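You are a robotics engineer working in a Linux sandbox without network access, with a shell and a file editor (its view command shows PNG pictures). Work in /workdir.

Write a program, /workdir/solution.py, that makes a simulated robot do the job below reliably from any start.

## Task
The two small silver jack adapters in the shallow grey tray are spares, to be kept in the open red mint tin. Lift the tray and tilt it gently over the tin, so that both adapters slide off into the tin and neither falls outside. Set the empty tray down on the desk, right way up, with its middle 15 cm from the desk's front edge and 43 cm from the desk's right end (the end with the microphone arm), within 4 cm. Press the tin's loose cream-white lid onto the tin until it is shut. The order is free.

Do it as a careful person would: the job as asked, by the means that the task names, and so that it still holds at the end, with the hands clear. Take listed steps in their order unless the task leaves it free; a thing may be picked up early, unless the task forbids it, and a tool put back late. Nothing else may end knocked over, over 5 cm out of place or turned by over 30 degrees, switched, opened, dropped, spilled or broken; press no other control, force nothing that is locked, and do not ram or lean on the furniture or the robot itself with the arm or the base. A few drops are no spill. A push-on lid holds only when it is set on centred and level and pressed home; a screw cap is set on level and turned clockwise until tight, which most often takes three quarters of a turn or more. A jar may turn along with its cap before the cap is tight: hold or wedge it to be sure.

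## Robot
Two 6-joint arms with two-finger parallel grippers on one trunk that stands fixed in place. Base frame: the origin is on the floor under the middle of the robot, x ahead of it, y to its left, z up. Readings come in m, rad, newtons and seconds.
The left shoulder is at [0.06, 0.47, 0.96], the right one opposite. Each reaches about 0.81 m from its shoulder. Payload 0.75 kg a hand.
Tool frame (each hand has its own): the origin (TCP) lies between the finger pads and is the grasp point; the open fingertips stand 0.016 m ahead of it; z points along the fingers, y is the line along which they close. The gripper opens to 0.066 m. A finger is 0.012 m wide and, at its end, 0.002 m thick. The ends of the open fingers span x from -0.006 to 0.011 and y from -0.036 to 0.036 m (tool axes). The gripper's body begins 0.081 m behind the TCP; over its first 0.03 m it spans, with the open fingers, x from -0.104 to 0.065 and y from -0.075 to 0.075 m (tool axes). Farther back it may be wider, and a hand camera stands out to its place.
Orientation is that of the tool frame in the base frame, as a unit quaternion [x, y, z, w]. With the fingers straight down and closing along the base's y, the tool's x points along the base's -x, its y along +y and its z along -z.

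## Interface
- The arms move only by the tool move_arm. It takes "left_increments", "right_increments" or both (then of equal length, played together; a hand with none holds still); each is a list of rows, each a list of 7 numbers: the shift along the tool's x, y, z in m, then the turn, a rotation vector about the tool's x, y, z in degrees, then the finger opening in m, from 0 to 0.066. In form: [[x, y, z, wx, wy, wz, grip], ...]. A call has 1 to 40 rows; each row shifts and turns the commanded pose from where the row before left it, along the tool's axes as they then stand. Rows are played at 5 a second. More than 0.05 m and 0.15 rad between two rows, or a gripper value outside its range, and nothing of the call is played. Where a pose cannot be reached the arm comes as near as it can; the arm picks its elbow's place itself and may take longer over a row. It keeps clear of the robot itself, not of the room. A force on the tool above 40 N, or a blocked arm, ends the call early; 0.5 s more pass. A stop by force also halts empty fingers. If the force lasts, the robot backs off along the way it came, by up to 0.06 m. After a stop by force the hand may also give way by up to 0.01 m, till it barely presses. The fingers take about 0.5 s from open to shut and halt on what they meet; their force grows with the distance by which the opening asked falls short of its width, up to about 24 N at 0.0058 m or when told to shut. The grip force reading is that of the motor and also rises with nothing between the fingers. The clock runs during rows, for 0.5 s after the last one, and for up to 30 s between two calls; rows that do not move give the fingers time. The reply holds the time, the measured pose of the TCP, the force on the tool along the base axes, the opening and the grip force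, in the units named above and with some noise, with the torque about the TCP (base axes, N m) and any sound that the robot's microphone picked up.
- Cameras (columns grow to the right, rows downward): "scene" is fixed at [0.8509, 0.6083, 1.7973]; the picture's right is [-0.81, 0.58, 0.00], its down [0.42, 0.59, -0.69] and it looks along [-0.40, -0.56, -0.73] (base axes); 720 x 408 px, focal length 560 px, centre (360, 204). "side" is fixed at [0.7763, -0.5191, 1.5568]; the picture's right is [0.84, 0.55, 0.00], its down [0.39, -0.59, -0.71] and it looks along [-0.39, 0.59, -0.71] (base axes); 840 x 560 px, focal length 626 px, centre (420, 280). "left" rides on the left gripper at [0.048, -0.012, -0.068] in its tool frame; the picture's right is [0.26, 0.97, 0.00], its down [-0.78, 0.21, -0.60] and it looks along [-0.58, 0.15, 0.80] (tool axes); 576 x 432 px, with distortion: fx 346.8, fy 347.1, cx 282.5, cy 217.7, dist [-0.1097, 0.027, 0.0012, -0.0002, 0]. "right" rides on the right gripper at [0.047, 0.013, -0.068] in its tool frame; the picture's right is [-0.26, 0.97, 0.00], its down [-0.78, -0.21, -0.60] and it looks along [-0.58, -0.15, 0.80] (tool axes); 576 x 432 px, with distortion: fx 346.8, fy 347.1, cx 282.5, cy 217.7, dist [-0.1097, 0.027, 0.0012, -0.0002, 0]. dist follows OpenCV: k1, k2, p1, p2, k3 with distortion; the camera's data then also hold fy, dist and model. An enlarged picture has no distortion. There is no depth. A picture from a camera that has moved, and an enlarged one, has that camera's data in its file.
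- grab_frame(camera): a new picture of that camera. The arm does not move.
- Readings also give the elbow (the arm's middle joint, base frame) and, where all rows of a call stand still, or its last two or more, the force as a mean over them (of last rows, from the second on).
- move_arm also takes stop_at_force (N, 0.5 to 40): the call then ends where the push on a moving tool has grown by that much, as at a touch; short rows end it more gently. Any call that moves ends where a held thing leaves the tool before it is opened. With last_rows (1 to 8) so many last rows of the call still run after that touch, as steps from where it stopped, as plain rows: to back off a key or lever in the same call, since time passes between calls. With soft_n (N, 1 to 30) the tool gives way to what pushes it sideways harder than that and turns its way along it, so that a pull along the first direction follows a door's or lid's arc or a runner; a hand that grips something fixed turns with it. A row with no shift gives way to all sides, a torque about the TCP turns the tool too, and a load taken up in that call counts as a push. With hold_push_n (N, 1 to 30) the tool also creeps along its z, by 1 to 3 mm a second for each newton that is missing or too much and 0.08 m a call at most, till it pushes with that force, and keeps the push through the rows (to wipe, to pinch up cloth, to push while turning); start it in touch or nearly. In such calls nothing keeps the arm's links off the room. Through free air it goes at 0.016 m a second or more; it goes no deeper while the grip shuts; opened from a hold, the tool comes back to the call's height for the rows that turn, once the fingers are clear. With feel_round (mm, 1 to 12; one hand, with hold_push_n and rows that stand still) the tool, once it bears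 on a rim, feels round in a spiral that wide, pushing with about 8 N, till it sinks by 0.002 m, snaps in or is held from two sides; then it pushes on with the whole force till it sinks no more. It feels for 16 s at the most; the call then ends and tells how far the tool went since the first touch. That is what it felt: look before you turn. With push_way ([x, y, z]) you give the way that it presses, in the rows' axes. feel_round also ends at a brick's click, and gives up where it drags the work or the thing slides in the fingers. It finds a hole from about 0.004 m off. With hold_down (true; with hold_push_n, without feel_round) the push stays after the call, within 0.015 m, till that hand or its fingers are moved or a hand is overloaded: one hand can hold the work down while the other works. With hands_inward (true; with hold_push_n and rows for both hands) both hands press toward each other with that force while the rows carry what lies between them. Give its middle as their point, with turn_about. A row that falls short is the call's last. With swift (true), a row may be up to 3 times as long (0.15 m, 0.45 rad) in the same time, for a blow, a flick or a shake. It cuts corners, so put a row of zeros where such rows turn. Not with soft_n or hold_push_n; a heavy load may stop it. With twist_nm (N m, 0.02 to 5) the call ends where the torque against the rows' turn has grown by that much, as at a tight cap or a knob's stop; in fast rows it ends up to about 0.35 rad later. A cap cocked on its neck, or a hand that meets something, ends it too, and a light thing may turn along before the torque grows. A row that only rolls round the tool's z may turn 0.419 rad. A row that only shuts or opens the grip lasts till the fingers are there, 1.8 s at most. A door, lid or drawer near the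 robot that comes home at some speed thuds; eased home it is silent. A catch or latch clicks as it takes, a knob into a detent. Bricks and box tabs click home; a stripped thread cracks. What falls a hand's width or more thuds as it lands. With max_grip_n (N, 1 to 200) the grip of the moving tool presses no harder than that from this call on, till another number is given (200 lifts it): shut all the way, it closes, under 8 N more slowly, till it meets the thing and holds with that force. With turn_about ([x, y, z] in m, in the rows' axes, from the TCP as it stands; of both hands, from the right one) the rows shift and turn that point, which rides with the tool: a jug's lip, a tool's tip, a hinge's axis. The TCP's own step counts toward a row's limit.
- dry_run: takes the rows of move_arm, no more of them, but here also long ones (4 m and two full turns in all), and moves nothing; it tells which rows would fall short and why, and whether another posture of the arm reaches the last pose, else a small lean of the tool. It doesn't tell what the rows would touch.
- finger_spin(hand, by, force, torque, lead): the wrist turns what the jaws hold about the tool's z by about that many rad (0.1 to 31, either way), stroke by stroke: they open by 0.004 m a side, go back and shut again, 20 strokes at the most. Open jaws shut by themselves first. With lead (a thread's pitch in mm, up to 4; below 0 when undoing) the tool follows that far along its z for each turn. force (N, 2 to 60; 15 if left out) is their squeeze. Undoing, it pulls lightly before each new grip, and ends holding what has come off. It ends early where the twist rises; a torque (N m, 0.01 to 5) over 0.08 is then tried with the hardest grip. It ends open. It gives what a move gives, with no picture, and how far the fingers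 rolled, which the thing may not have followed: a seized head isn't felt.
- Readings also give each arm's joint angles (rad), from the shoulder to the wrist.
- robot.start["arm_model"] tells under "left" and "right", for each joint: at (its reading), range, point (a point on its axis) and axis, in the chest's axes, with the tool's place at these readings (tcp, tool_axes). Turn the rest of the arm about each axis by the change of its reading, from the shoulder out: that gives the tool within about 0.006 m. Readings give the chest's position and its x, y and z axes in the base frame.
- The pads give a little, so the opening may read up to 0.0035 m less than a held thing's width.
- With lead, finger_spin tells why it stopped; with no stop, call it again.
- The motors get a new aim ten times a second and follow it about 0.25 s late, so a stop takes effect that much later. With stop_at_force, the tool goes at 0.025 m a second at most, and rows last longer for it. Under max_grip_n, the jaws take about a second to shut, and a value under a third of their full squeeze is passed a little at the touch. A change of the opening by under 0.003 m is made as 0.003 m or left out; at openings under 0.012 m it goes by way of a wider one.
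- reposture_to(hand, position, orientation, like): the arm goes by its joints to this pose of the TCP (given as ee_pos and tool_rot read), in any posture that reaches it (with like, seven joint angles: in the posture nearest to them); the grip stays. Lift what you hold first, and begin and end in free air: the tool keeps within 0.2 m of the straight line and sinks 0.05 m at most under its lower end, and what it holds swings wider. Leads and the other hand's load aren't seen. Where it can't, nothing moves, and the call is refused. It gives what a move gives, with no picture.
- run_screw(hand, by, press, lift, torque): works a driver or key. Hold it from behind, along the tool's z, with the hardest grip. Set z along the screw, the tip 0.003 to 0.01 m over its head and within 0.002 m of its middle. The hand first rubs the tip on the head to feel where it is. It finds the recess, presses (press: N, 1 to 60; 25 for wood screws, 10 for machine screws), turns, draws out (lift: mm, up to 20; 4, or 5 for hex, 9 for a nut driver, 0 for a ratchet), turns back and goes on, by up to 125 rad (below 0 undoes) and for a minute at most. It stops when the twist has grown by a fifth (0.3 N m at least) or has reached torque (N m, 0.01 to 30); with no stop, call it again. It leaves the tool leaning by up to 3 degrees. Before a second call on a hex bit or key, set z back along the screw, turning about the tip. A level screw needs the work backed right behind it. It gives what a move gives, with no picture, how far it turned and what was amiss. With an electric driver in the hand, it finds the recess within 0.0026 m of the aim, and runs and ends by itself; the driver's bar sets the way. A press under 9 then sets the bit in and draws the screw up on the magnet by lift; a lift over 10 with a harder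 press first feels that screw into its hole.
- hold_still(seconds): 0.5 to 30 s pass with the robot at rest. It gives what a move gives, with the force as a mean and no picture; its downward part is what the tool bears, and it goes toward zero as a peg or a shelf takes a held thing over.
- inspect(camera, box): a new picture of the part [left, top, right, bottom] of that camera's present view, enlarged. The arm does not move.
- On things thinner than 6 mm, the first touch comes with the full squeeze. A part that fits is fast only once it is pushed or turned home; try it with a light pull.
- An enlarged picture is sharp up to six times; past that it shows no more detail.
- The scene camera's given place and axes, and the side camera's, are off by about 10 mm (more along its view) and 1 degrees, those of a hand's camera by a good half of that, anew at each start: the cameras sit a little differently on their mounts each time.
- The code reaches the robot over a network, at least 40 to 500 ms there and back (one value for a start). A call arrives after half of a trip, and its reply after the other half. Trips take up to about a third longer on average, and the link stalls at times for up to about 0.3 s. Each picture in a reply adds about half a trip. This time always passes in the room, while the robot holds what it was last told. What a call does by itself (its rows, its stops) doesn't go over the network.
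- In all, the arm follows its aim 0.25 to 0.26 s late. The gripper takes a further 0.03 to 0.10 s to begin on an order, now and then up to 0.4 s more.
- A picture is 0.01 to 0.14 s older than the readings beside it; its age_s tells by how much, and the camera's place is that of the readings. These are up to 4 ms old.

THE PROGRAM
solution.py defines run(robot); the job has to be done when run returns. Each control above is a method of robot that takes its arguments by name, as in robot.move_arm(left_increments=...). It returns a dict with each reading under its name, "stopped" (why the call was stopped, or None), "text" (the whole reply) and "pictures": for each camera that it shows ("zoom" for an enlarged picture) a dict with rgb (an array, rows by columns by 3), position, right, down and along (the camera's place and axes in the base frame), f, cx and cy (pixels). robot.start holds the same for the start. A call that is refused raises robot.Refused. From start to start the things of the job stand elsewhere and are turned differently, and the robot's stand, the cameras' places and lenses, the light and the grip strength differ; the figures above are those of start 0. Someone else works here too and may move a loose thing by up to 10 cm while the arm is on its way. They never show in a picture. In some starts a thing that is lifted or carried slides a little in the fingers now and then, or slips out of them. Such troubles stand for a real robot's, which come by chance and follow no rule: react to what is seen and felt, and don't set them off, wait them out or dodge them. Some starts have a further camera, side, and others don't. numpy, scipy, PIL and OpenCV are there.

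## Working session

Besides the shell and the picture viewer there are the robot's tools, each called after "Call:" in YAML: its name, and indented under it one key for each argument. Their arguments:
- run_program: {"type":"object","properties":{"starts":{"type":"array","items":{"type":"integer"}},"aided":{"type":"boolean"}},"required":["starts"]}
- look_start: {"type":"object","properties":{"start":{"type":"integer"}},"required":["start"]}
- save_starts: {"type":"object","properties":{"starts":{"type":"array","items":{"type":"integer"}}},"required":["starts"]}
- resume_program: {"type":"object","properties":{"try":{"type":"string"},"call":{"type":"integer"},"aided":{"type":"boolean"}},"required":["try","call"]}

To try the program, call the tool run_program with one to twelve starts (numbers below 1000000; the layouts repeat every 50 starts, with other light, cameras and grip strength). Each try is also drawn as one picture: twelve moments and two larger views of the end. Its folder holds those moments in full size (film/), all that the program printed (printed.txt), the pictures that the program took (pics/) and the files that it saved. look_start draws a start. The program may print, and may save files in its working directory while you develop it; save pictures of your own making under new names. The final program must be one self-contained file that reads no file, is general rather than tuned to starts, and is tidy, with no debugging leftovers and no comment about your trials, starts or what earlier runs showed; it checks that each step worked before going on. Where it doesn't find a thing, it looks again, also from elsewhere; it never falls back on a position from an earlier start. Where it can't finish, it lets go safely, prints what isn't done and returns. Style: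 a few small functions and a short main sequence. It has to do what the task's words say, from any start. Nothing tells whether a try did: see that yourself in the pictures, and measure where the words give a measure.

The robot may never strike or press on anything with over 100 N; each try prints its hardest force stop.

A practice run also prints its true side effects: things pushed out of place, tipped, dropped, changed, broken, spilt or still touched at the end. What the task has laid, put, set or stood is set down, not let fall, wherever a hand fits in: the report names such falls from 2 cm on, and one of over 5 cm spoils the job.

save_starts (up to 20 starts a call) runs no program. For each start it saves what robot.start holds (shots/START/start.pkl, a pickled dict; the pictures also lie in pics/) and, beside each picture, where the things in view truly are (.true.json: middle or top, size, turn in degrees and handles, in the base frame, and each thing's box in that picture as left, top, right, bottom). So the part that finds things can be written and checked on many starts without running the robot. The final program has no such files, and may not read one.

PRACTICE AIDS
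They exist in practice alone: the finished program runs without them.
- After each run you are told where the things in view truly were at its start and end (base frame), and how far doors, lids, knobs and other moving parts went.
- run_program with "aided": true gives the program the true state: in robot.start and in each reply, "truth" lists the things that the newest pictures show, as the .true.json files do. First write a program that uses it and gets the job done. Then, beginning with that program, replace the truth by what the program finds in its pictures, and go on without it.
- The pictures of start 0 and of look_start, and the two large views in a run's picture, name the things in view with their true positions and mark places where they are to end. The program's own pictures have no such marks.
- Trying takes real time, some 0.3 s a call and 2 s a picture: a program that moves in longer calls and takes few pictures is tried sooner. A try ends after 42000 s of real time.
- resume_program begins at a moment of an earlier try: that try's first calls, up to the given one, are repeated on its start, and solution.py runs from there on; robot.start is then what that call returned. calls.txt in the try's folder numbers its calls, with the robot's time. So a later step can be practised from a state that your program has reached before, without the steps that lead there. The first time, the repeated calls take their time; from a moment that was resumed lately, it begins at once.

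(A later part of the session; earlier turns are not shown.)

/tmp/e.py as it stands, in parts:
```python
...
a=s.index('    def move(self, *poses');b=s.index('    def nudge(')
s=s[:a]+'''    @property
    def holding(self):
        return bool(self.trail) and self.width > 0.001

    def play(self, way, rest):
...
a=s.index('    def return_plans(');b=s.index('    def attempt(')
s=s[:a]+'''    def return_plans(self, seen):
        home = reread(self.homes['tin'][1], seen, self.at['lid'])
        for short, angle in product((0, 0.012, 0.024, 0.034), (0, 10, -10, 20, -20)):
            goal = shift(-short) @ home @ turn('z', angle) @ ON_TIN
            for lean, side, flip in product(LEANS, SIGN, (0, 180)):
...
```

View /workdir/runs/090_start359/film.png

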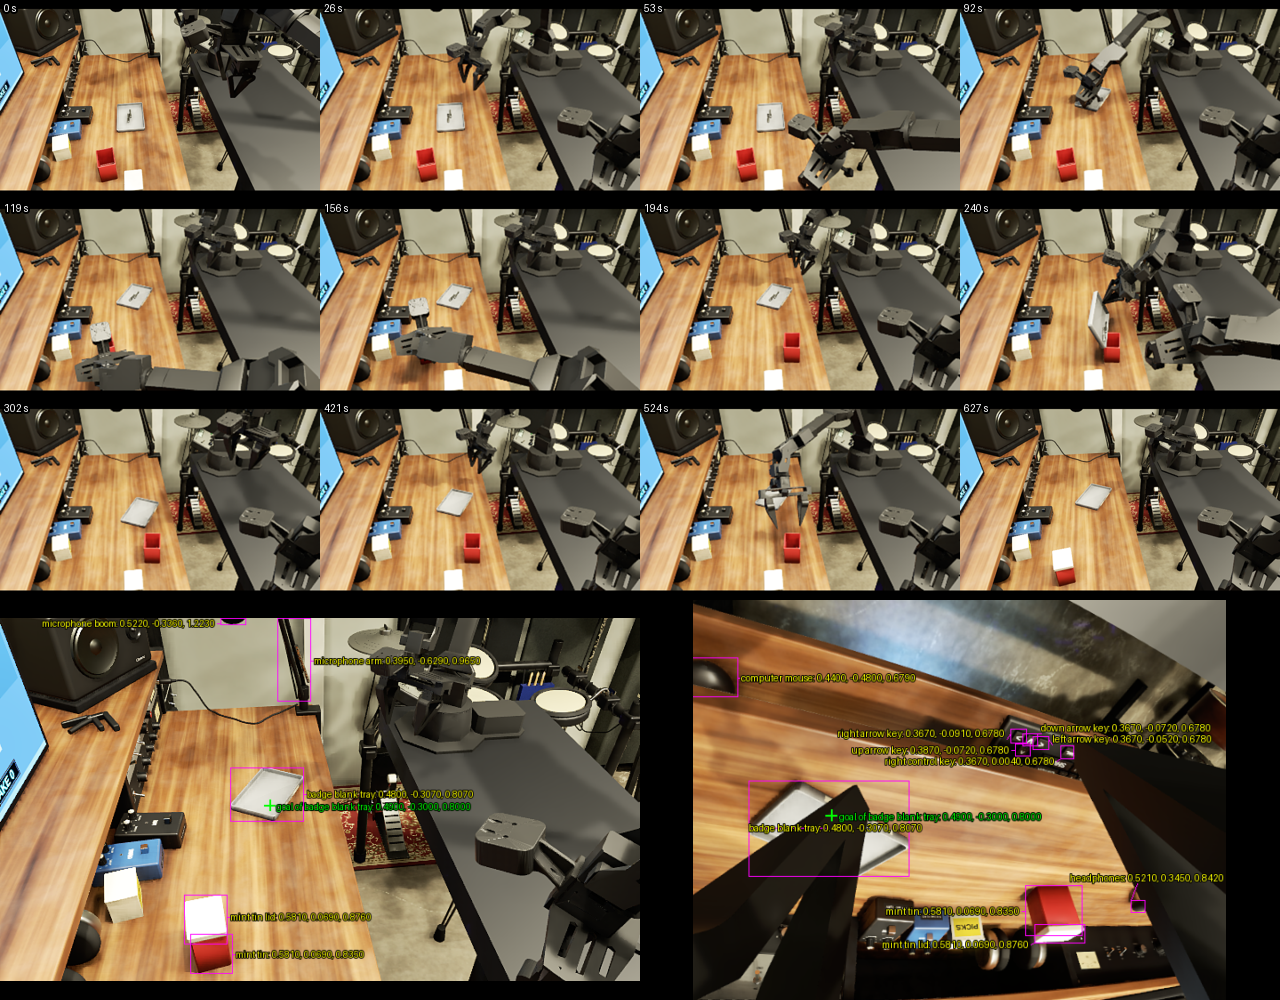

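View /workdir/runs/090_start361/film.png

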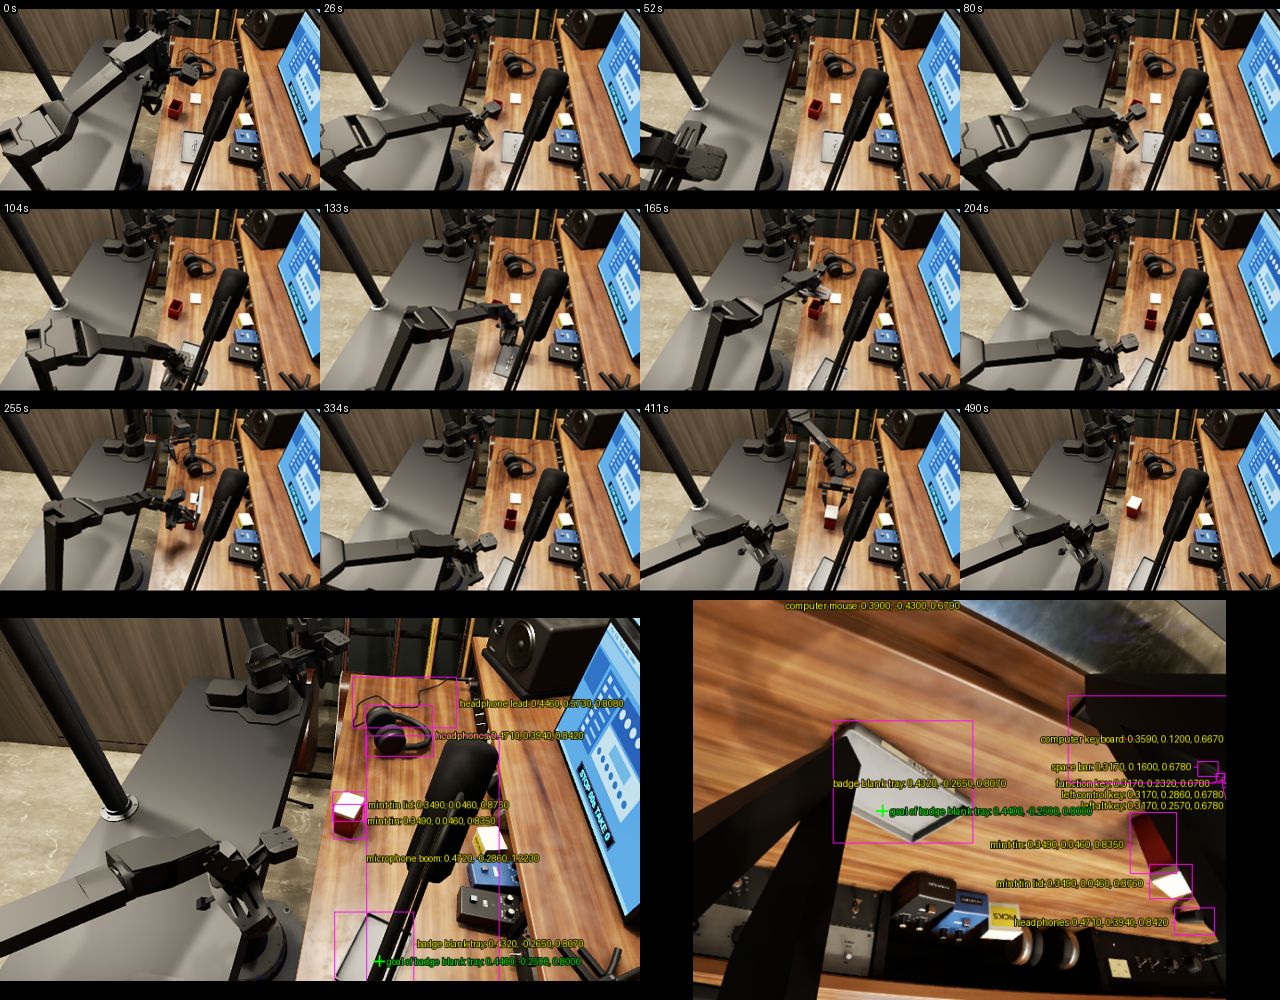

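```bash
cd /workdir; sed -n 1020,1387p solution.py
```

```text
class Job(Handler):
    """The steps of the job. Each raises Trouble unless it worked, and may then be tried again."""

    def __init__(self, robot):
        super().__init__(robot)
        self.faults = Trouble, robot.Refused, ValueError, cv2.error  # a picture may be unusable
        self.goal = None  # the tray's
        self.along = None  # where the adapters were last seen in the tray
        self.tilted = False  # whether pouring has begun
        self.both_in = False  # whether both adapters have been seen in the tin

    @property
    def emptied(self):
        return self.tilted and self.along is None

    @property
    def lid_on_tin(self):
        return self.at['lid'][2, 3] > DESK + 0.03

    # ------------------------------------------------------------ finding the things

    def survey(self):
        """Calibrate the hands' cameras; find the tray and its goal, the lid and the tin."""
        for side, xs in (('right', (0.19, 0.23, 0.15)), ('left', (0.29, 0.25, 0.33))):
            self.arms[side].calibrate(hand(x, -0.21 * SIGN[side], 1.08, -20, 5) for x in xs)
        self.search(self.arms['right'], TRAY, 0.25, shift(0.45, -0.13, DESK) @ TRAY_TURN)
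        self.goal = self.measure_desk()
        self.front = shift(*self.goal[:3, 3]) @ shift(-0.15, 0.115)
        front, arm = self.front[0, 3], self.use('left')
        self.search(arm, LID, 0.2, shift(front + 0.1, 0.15, DESK))
        self.search(arm, TIN, 0.25, shift(front + 0.18, 0.05, DESK))
        self.examine(arm, LID)

    def view_desk(self, corner, pitch, aside, least, slack):
        """The tray and the desk's corner in one view, aimed by where the corner should be."""
        arm, x, y, height = self.use('right'), 0.11, corner[1, 3] + aside, 0.42
        ahead = height * np.tan(np.arctan2(corner[0, 3] - x, height) + np.radians(pitch))
        self.park(arm)
        arm.opening = 0
        arm.move(arm.aimed((x, y, DESK + height), (x + ahead, y, DESK), DESK_ROLL), rest=3)
        tray, picture = find(arm, TRAY, self.at['tray'], 0.14, least), arm.look()
        if abs(picture.height(tray) - picture.height(shift(z=DESK - 0.005))) > slack:
            raise Trouble('the tray is not seen at the height of the desk')
        return tray, desk_corner(picture, tray)

    def measure_desk(self):
        """The tray's goal, from two views of the desk that agree and a close one of the tray."""
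        corner, ways = shift(-0.16, -0.54) @ self.at['tray'], []
        for limits, view in product(((0.65, 0.013), (0.55, 0.022)), DESK_VIEWS):
            with suppress(Trouble):
                tray, corner = self.view_desk(corner, *view, *limits)
                way = (TRAY_GOAL - inv(corner) @ tray)[:2, 3]
                if any(norm(way - earlier) < 0.012 for earlier in ways):
                    return shift(*self.at['tray'][:2, 3] + way, DESK) @ TRAY_TURN
                self.examine_tray()
                ways.append(way)
        raise Trouble('the tray and the edges of the desk are not seen together')

    def examine_tray(self):
        """See from close by where the tray stands and what lies in it."""
        arm = self.use('right')
        T = facing(self.examine(arm, TRAY), TRAY_TURN)
        self.at['tray'] = facing(self.at['tray'], T)
        self.along = adapters_along(arm.look(TRAY, T, 0.005), T)

    # ------------------------------------------------------------ placing the tray and the tin

    def tray_plans(self):
        """Ways to take the tray to its goal; best by a short wall, where no adapter rolls."""
        way = [LIFT @ LIFT @ self.goal, self.goal]
        for lean, wall, flip in product((20, 35, 50), WALLS, (90, -90)):
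            grasp = wall_grasp(TRAY, TRAY_WALL, TRAY_FLOOR + 0.012, wall, flip, lean)
            yield Plan('right', grasp, TRAY_WALL, way, lean + wall % 180)

    def place_tray(self):
        """Shift the tray until it is seen at its goal."""
        for _ in range(4):
            self.examine_tray()
            miss = inv(self.goal) @ self.at['tray']
            if norm(miss[:2, 3]) < 0.022 and (self.emptied or abs(heading(miss)) < 12):
                return
            self.carry(TRAY, self.tray_plans, 0.01)
        raise Trouble('the tray does not get to its goal')

    def bother(self, tin):
        """How hard it is to fill and shut the tin at a pose: 0 at best, inf if impossible."""
        tin = facing(tin, WORK)
        lid = ON_TIN @ tin @ cross_grasp(END, 0.011, 180, 30)
        crowding = max(0.17 - apart(tin, self.at['tray']), 0.115 - apart(tin, self.at['lid']), 0)
        if abs(heading(tin) - heading(WORK)) > 12 or tin[0, 3] < 0.4 or crowding > 0.035:
            return np.inf
        return (600 * crowding + self.strain('left', LIFT @ lid, lid)
                + self.strain('right', *(tin @ pouring(a) @ POUR_GRASP for a in TILTS[1::4])))

    def tin_plans(self):
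        """Ways to take the tin, across it or else by a wall, to the place of least bother."""
        ys = sorted(np.arange(-0.1, 0.07, 0.01), key=abs)
        places = [shift(x, y, DESK) @ WORK for x in (0.43, 0.455) for y in ys]
        bother, work = min(((self.bother(T), T) for T in places), key=lambda pair: pair[0])
        goals = work, work @ turn('z', 180)
        for skew, lean, side, goal in product((0, 12, -12), LEANS, SIGN, goals):
            way, cost = [LIFT @ goal, goal], lean + 2 * abs(skew) + bother
            for back, flip in product((MIDDLE, END), (0, 180)):
                grasp = cross_grasp(back, 0.052, flip, lean, skew)
                yield Plan(side, grasp, TIN.width, way, cost + 20 * (back == END))
            for wall, flip in product(WALLS, (90 + skew, -90 + skew)):
                grasp = wall_grasp(TIN, TIN_WALL, 0.062, wall, flip, lean)
                yield Plan(side, grasp, TIN_WALL, way, cost + 60)

    def ready_tin(self):
        """Bring the tin to where both arms reach it well."""
        for _ in range(4):
            if self.bother(self.at['tin']) < 25:
                self.examine(self.use('left'), TIN)
                if self.bother(self.at['tin']) < 25 and self.choose(LID, self.lid_plans()):
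                    return
            self.carry(TIN, self.tin_plans)
        raise Trouble('the tin does not get to a good place')

    # ------------------------------------------------------------ pouring

    def pour_plans(self):
        """The one way to take the tray for pouring."""
        tray, tin = self.at['tray'], facing(self.at['tin'], WORK)
        return [Plan('right', POUR_GRASP, TRAY_WALL, pour_way(tray, tin, TILTS[0]))]

    def pour(self):
        """Tilt the tray over the tin and set it down again."""
        self.ready_tin()
        arm, tin = self.use('right'), facing(self.at['tin'], WORK)
        arm.move(arm.viewpoint(tin @ shift(z=TIN.height / 2)), rest=2)
        tin = level(find(arm, TIN, tin, 0.06))
        _, home = self.take(TRAY, self.pour_plans)
        self.tilted = True
        tin, grasp = self.tilt_tray(home, shift(z=(home - tin)[2, 3] + 0.01) @ tin)
        tin = shift(z=0.02) @ tin
        way = tin @ pouring(TILTS[-1], self.along), *pour_way(home, tin, 90)[::-1]
        arm.follow(*(T @ grasp for T in way))
        arm.put(home @ grasp)

    def adapter_plans(self, place):
        """Ways to take an adapter from the desk to a place."""
        for lean, flip, goal in product(LEANS[:3], (0, 180), (place, place @ turn('z', 180))):
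            grasp = turn('z', flip) @ pinch(0, 0, 0.011, 0, lean)
            yield Plan('right', grasp, ADAPTER.width, [LIFT @ goal, goal], lean)

    def gather(self):
        """Lay adapters that have fallen on the desk back into the tray, side by side."""
        arm = self.use('right')
        for _ in range(2):
            try:
                self.search(arm, ADAPTER, 0.25, self.at['tray'], self.at['tin'])
                self.examine(arm, ADAPTER)
            except Trouble:
                return
            self.examine_tray()
            place = self.at['tray'] @ shift(np.clip(np.mean(self.along or 0), -0.04, 0.04))
            self.carry(ADAPTER, partial(self.adapter_plans, place))

    def fill_tin(self):
        """Pour until both adapters are seen in the tin, or none is left on the tray or the desk."""
        if self.tilted:
            self.gather()
            self.place_tray()  # that frees an adapter which leans on it
            self.gather()
        self.place_tray()
        if not self.emptied:
            self.pour()
            self.examine_tray()
            self.both_in = self.emptied and self.look_into_tin()
            if not self.both_in:
                raise Trouble('the adapters are not both seen in the tin')

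    def watch_tin(self, angle):
        """The tin as the left camera sees it from where a tray with that tilt is not edge-on."""
        arm, near = self.arms['left'], facing(self.at['tin'], WORK)
        eye = (0.24, 0.15, 0.24) if angle < 90 else (0.19, 0.2, 0.21)
        arm.move(arm.aimed(apply(near, eye), apply(near, (0, -0.025, 0.155))), rest=2)
        tin = find(arm, TIN, near, 0.05)
        if apart(tin, near) > 0.03:
            raise Trouble('the tin has been moved')
        return tin

    def tilt_tray(self, home, tin):
        """Tilt the held tray step by step, each time until the left camera sees it in its place.

        Returns the tin's pose and the grasp on the tray as they then hold for the right arm.
        """
        arm, eye, grasp = self.arms['right'], self.arms['left'], POUR_GRASP
        self.watch_tin(TILTS[0])
        arm.lift()
        arm.follow(*(T @ grasp for T in pour_way(home, tin, TILTS[0])[1:]))
        for angle in TILTS:
            aim = pouring(angle, self.along)
            for tolerance in (0.008, 0.01, 0.012, 0.015):
                arm.nudge(tin @ aim @ grasp, speed=0.05 if angle < 80 else 0.025)
                arm.settle(tin @ aim @ grasp, within=0.003)
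                seen = self.watch_tin(angle)
                guess = seen @ inv(tin) @ arm.pose @ inv(grasp)
                tray = inv(seen) @ sight(eye, TILTED_TRAY, guess, 0.4, 0.03,
                                         turns=(-10, 0, 10, 20), axis='x')
                tin = shift(*(arm.pose - tin @ tray @ grasp)[:3, 3]) @ tin
                grasp = inv(tin @ tray) @ arm.pose
                if norm((tray - aim)[:3, 3]) < tolerance:
                    break
            else:
                raise Trouble('the tray does not get to its place over the tin')
            if angle == AT_LIP:
                self.along = end_to_end(eye.look(TRAY, seen @ tray), seen @ tray) or self.along
        return tin, grasp

    def look_into_tin(self):
        """Whether both adapters are seen in the tin from straight above."""
        tin = self.at['tin']
        arm, yaw = (self.use('right'), 0) if tin[1, 3] < 0.02 else (self.use('left'), 180)
        view, both = arm.viewpoint(tin @ shift(z=TIN.height / 2)), False
        arm.opening = OPEN
        arm.move(view, rest=0)
        for aside in (0, 0.01, -0.01):
            camera = shift(*tin[:3, 3] + (aside, 0, 0.22)) @ turn('z', yaw) @ turn('x', 180)
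            above = camera @ inv(arm.mount)
            if not both and stretch(arm.side, view, above) < np.inf:
                arm.move(above)
                arm.settle(above, 0.004, 0.01)
                arm.move(rest=2)
                with suppress(Trouble):
                    tin = sight(arm, TIN, tin, 0.5, 0.025)
                    both = holds_two(arm.look(TIN, tin), tin)
        arm.move(view, rest=0)
        return both

    # ------------------------------------------------------------ shutting the tin

    def lid_plans(self):
        """Ways to take the lid, from the desk or from the tin, to above the tin."""
        above = LIFT @ (self.at['lid'] if self.lid_on_tin else ON_TIN @ self.at['tin'])
        risen = shift(z=(above - self.at['lid'])[2, 3]) @ self.at['lid']
        for lean, flip in product(LEANS, (0, 180)):
            goal = facing(above, WORK) @ turn('z', 180 + flip)
            yield Plan('left', cross_grasp(END, 0.011, flip, lean), LID.width, [risen, goal], lean)

    def set_lid(self, plan, T):
        """Set the held lid on the tin, steered by the camera's view of both. Returns its pose."""
        arm, sunk = self.arms['left'], shift(z=(T - self.at['lid'])[2, 3])
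        grasp = inv(sight(arm, HELD_LID, arm.pose @ inv(plan.grasp), 0.3, 0.008)) @ arm.pose
        tin, span = sunk @ plan.way[-1] @ inv(LIFT @ ON_TIN), 0.025
        backed_off = tin @ ON_TIN @ shift(z=0.008) @ grasp @ shift(z=-0.02)
        arm.follow(sunk @ plan.way[0] @ grasp, backed_off)
        for _ in range(5):
            arm.move(rest=2)
            lid = sight(arm, HELD_LID, arm.pose @ inv(grasp), 0.3, 0.006)
            tin = sight(arm, SHADED_TIN, tin, 0.4, span, hidden=apply(lid, AROUND_LID))
            grasp, span = inv(lid) @ arm.pose, 0.008
            goal = tin @ ON_TIN @ shift(z=0.016) @ grasp
            miss = inv(goal @ inv(grasp)) @ lid
            if norm(miss[:2, 3]) < 0.0012 and miss[2, 3] < 0.006 and abs(heading(miss)) < 1.5:
                break
            arm.settle(goal, 0.001, 0.004)
        self.note(TIN, facing(tin, self.at['tin']), self.at['tin'])
        self.at['lid'] = ON_TIN @ self.at['tin']
        goal = shift(0, 0.001, -0.016) @ goal  # the arm creeps outward as it sinks
        return arm.put(goal, within=0.0015) @ inv(grasp)

    def press_lid(self, lid):
        """Press on the lid's middle with the shut fingers."""
        arm = self.arms['left']
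        arm.set_fingers(0)
        top = shift(*lid[:3, 3]) @ pinch(0, 0, LID.height + 0.011, -55, 25)
        arm.touch_down(top)
        arm.press()
        arm.settle(LIFT @ top, 0.005, 0.008)

    def shut_tin(self):
        """Set the lid on the tin and press until it snaps; one that lifts the tin is shut."""
        if not self.lid_on_tin:
            self.ready_tin()
            self.both_in = self.both_in or self.look_into_tin()
        plan, T = self.take(LID, self.lid_plans)
        arm = self.arms['left']
        standing = arm.look()
        arm.lift()
        self.ear.shut = self.lid_on_tin and red_unchanged(standing, arm.look()) > 0.8
        if self.ear.shut:
            arm.put(T @ plan.grasp)
        else:
            self.press_lid(self.set_lid(plan, T))
        if not self.ear.shut:
            raise Trouble('the lid is not heard to snap home')

    def return_plans(self, seen):
        """Ways to take the shut tin to its first place, or else a little short of it or turned.

        Failing those, the tin is only turned the way it stood, so that it can be grasped anew.
        """
        witness, place = self.homes['tin']
        swing = heading(inv(self.at['lid']) @ place)
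        for side in SIGN:
            home = ON_TIN @ (place if side == witness else reread(place, seen, self.at['lid']))
            inward = (shoulder(side) - home[:3, 3])[:2]
            goals = [(shift(*short * inward / norm(inward)) @ home @ turn('z', angle),
                      2000 * short + angle ** 2 / 4)
                     for short in (0, 0.012, 0.024, 0.034) for angle in (0, 10, -10, 20, -20)]
            goals += [(self.at['lid'] @ turn('z', swing / parts), 250 * parts)
                      for parts in (1, 2) if abs(swing) > 25 * parts]
            for (goal, cost), back, flip, lean in product(goals, (MIDDLE, END), (0, 180), LEANS):
                grasp = cross_grasp(back, 0.0001 * (lean - 30), flip, lean)  # on the lid's sides
                cost += lean + 20 * (back == END)
                yield Plan(side, grasp, LID.width, [LIFT @ goal, goal], cost)

    def tin_at_home(self, distance, angle):
        """Whether the shut tin stands near its first place, for the arm that saw it there."""
        side, home = self.homes['tin']
        self.examine(self.use(side), LID)
        miss = inv(ON_TIN @ home) @ facing(self.at['lid'], home)
        return norm(miss[:3, 3]) < distance and abs(heading(miss)) < angle

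    def return_tin(self):
        """Put the shut tin back where it stood, or as near to that as an arm reaches."""
        for limits in ((0.02, 12), (0.042, 25), (0.042, 25), (0.048, 28)):
            if not self.ear.shut:
                self.shut_tin()
            if self.tin_at_home(*limits):
                return
            self.carry(LID, partial(self.return_plans, self.at['lid']), 0.015)
        raise Trouble('the tin does not get back to its place')

    # ------------------------------------------------------------ trouble

    def attempt(self, step, tries=10):
        """Do a step; after trouble, let go safely and try it anew."""
        for _ in range(tries):
            try:
                step()
                return True
            except self.faults as trouble:
                print(f'Trouble: {trouble}.')
                self.clear()
        return False

    def clear(self):
        """Free both hands and take them off the desk."""
        for arm in self.arms.values():
            for _ in range(3):
                with suppress(*self.faults):
                    arm.let_go()
                    self.park(arm)
                    break


def run(robot):
    job = Job(robot)
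    steps = [(job.survey, 'finding the things'),
             (job.fill_tin, 'pouring the adapters into the tin'),
             (job.place_tray, 'setting the tray down at its goal'),
             (job.shut_tin, 'shutting the tin'),
             (job.return_tin, 'putting the tin back with its lid shut')]
    try:
        while steps and job.attempt(steps[0][0]):
            steps.pop(0)
    finally:
        job.clear()
    if steps:
        print(f'Not done: {", ".join(name for _, name in steps)}.')
    elif job.both_in:
        print('The job is done.')
    else:
        print('All steps are done, but the adapters could not both be made out in the tin.')
```

```bash
cd /workdir; cat runs/090_start359/printed.txt; ls runs/090_start359/pics | grep png | tr '\n' ' '; echo; ls runs/090_start361/pics | grep png | tr '\n' ' '; echo; for s in 355 356 363; do ls runs/090_start$s/pics | grep png | tail -8 | tr '\n' ' '; echo; done; sed -n 1,40p t186.py
```

```text
Trouble: the left hand has missed its grasp.
Trouble: the right arm has stopped in row 8 (right hand): the held thing left the tool; the commanded pose is now the measured one.
Trouble: the right arm has stopped in row 6 (right hand): the held thing left the tool; the commanded pose is now the measured one.
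The job is done.
000_left.png 000_right.png 000_scene.png 000_side.png 002_right.png 004_left.png 007_right.png 008_zoom.png 013_right.png 014_zoom.png 015_right.png 018_right.png 020_zoom.png 021_zoom.png 025_right.png 026_zoom.png 027_right.png 032_left.png 033_zoom.png 034_zoom.png 036_left.png 037_zoom.png 040_left.png 041_zoom.png 046_right.png 047_zoom.png 048_zoom.png 050_right.png 051_zoom.png 054_zoom.png 086_right.png 087_zoom.png 088_zoom.png 092_left.png 093_zoom.png 096_zoom.png 100_zoom.png 111_right.png 112_zoom.png 113_zoom.png 117_left.png 118_zoom.png 120_left.png 121_zoom.png 124_zoom.png 132_zoom.png 160_left.png 161_zoom.png 164_right.png 165_zoom.png 168_right.png 169_zoom.png 171_zoom.png 190_left.png 191_zoom.png 202_left.png 203_zoom.png 204_zoom.png 207_left.png 208_zoom.png 209_zoom.png 214_left.png 215_zoom.png 216_zoom.png 219_left.png 220_zoom.png 221_zoom.png 222_zoom.png 225_left.png 226_zoom.png 227_zoom.png 231_left.png 232_zoom.png 233_zoom.png 236_left.png 237_zoom.png 238_zoom.png 241_left.png 242_zoom.png 243_zoom.png 246_left.png 247_zoom.png 248_zoom.png 252_left.png 253_zoom.png 254_zoom.png 269_right.png 272_right.png 274_right.png 276_right.png 278_right.png 280_right.png 283_right.png 285_right.png 287_right.png 289_right.png 291_right.png 292_zoom.png 293_zoom.png 295_zoom.png 296_zoom.png 298_right.png 299_zoom.png 301_right.png 302_zoom.png 303_zoom.png 306_right.png 307_zoom.png 309_zoom.png 330_right.png 332_right.png 334_right.png 337_right.png 339_right.png 341_right.png 343_right.png 345_right.png 347_right.png 349_right.png 352_right.png 353_zoom.png 354_zoom.png 356_right.png 357_zoom.png 359_zoom.png 386_right.png 387_zoom.png 388_zoom.png 390_right.png 393_right.png 395_right.png 397_right.png 399_right.png 401_right.png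 403_right.png 405_right.png 407_right.png 410_right.png 412_right.png 413_zoom.png 414_zoom.png 416_right.png 417_zoom.png 418_zoom.png 421_left.png 422_zoom.png 428_zoom.png 429_zoom.png 433_left.png 434_zoom.png 436_zoom.png 447_left.png 450_zoom.png 455_zoom.png 456_zoom.png 460_zoom.png 461_zoom.png 464_zoom.png 465_zoom.png 496_left.png 497_zoom.png 499_left.png 500_zoom.png 502_zoom.png 505_zoom.png 527_left.png 528_zoom.png 
000_left.png 000_right.png 000_scene.png 000_side.png 002_right.png 004_left.png 007_right.png 008_zoom.png 014_right.png 015_zoom.png 016_right.png 019_right.png 020_zoom.png 021_zoom.png 025_right.png 026_zoom.png 027_right.png 030_right.png 031_zoom.png 032_zoom.png 037_right.png 038_zoom.png 039_right.png 043_left.png 044_zoom.png 045_zoom.png 048_left.png 049_zoom.png 051_left.png 052_zoom.png 053_zoom.png 059_right.png 060_zoom.png 061_zoom.png 063_right.png 064_zoom.png 068_zoom.png 091_right.png 092_zoom.png 094_right.png 095_zoom.png 096_zoom.png 099_right.png 100_zoom.png 103_zoom.png 133_right.png 135_zoom.png 136_zoom.png 138_right.png 139_zoom.png 142_zoom.png 145_zoom.png 167_left.png 168_zoom.png 172_right.png 173_zoom.png 175_right.png 177_zoom.png 179_zoom.png 192_left.png 193_zoom.png 205_left.png 206_zoom.png 208_zoom.png 211_left.png 212_zoom.png 213_zoom.png 216_left.png 217_zoom.png 218_zoom.png 221_left.png 222_zoom.png 223_zoom.png 224_zoom.png 228_left.png 229_zoom.png 230_zoom.png 233_left.png 234_zoom.png 235_zoom.png 238_left.png 239_zoom.png 240_zoom.png 244_left.png 245_zoom.png 246_zoom.png 249_left.png 250_zoom.png 251_zoom.png 254_left.png 255_zoom.png 256_zoom.png 278_right.png 279_zoom.png 280_zoom.png 285_zoom.png 286_zoom.png 289_right.png 290_zoom.png 291_zoom.png 295_left.png 296_zoom.png 298_left.png 299_zoom.png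 301_zoom.png 313_left.png 316_zoom.png 323_left.png 324_zoom.png 326_left.png 327_zoom.png 329_zoom.png 338_left.png 341_zoom.png 346_zoom.png 347_zoom.png 352_zoom.png 353_zoom.png 361_zoom.png 362_zoom.png 366_zoom.png 367_zoom.png 396_right.png 397_zoom.png 399_right.png 400_zoom.png 402_zoom.png 411_zoom.png 436_right.png 437_zoom.png 
353_right.png 354_zoom.png 356_right.png 357_zoom.png 360_zoom.png 366_zoom.png 389_right.png 390_zoom.png 
422_right.png 423_zoom.png 425_right.png 426_zoom.png 428_zoom.png 432_zoom.png 454_right.png 455_zoom.png 
331_right.png 332_zoom.png 334_right.png 335_zoom.png 337_zoom.png 341_zoom.png 362_right.png 363_zoom.png 
import sys, pickle, numpy as np, cv2
from PIL import Image
from lib import *
def pic(e):
    p=Picture(dict(e['pic'],rgb=cv2.imdecode(e['pic']['jpg'],1))); p.pose=e['pose']; return p
def draw(e,poses,shape=TILTED_TRAY,size=(576,432)):
    p=pic(e); im=np.uint8(p.rgb).copy()
    for T,col in poses:
        for a,b in outline(p,shape.hulls[0],shape.rim,T):
            A,B=p.project(apply(T,[a,b])); cv2.line(im,tuple(np.int32(A*16)),tuple(np.int32(B*16)),col,1,cv2.LINE_AA,4)
    return cv2.resize(im,size,interpolation=cv2.INTER_AREA)
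def sheet(ims,f,n=3):
    ims=ims+[ims[0]*0]*(-len(ims)%n)
    Image.fromarray(np.vstack([np.hstack(ims[i:i+n]) for i in range(0,len(ims),n)])).save(f)
if __name__=='__main__':
    L=pickle.load(open(f'runs/{sys.argv[1]}/log.pkl','rb')); ims=[]
    for i in map(int,sys.argv[2:]):
        e=L[i]; im=draw(e,[(e['guess'],(0,128,255)),(e['T'],(0,255,0))]); cv2.putText(im,'%d %.2f'%(i,e['seen']),(5,20),0,.7,(255,255,0),2); ims.append(im)
    sheet(ims,'v/a.png')
```

```bash
cd /workdir; cat > t200.py <<'E'
import cv2, numpy as np
from PIL import Image
def sh(items,f,n=3,size=(480,360)):
    ims=[]
    for s,p in items:
        im=cv2.resize(np.array(Image.open(f'runs/090_start{s}/pics/{p}.png').convert('RGB')),size,interpolation=cv2.INTER_AREA)
        cv2.putText(im,f'{s} {p}',(5,22),0,.7,(0,255,255),2); ims.append(im)
    ims+=[ims[0]*0]*(-len(ims)%n)
    Image.fromarray(np.vstack([np.hstack(ims[i:i+n]) for i in range(0,len(ims),n)])).save(f)
sh([(355,'366_zoom'),(356,'432_zoom'),(363,'341_zoom'),(355,'390_zoom'),(356,'455_zoom'),(363,'363_zoom')],'v/a.png')
sh([(359,p) for p in '100_zoom 111_right 252_left 269_right 292_zoom 309_zoom 330_right 353_zoom 387_zoom'.split()]+[(361,p) for p in '103_zoom 133_right 145_zoom 167_left 316_zoom 323_left'.split()],'v/b.png',4,(400,300))
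E
python3 t200.py; sed -n 228,250p runs/090_start359/calls.txt
```

```text
228 284.2 s move_arm
229 286.7 s move_arm
230 288.9 s move_arm
231 290.4 s move_arm
232 291.8 s move_arm
233 294.4 s move_arm
234 296.3 s move_arm
235 298.5 s move_arm
236 298.6 s grab_frame
237 301.9 s move_arm
238 301.9 s grab_frame
239 305.0 s move_arm
240 305.1 s grab_frame
241 308.4 s move_arm
242 308.4 s grab_frame
243 312.5 s move_arm
244 312.6 s grab_frame
245 315.9 s move_arm
246 315.9 s grab_frame
247 318.6 s move_arm
248 318.6 s grab_frame
249 321.9 s move_arm
250 322.0 s grab_frame
```

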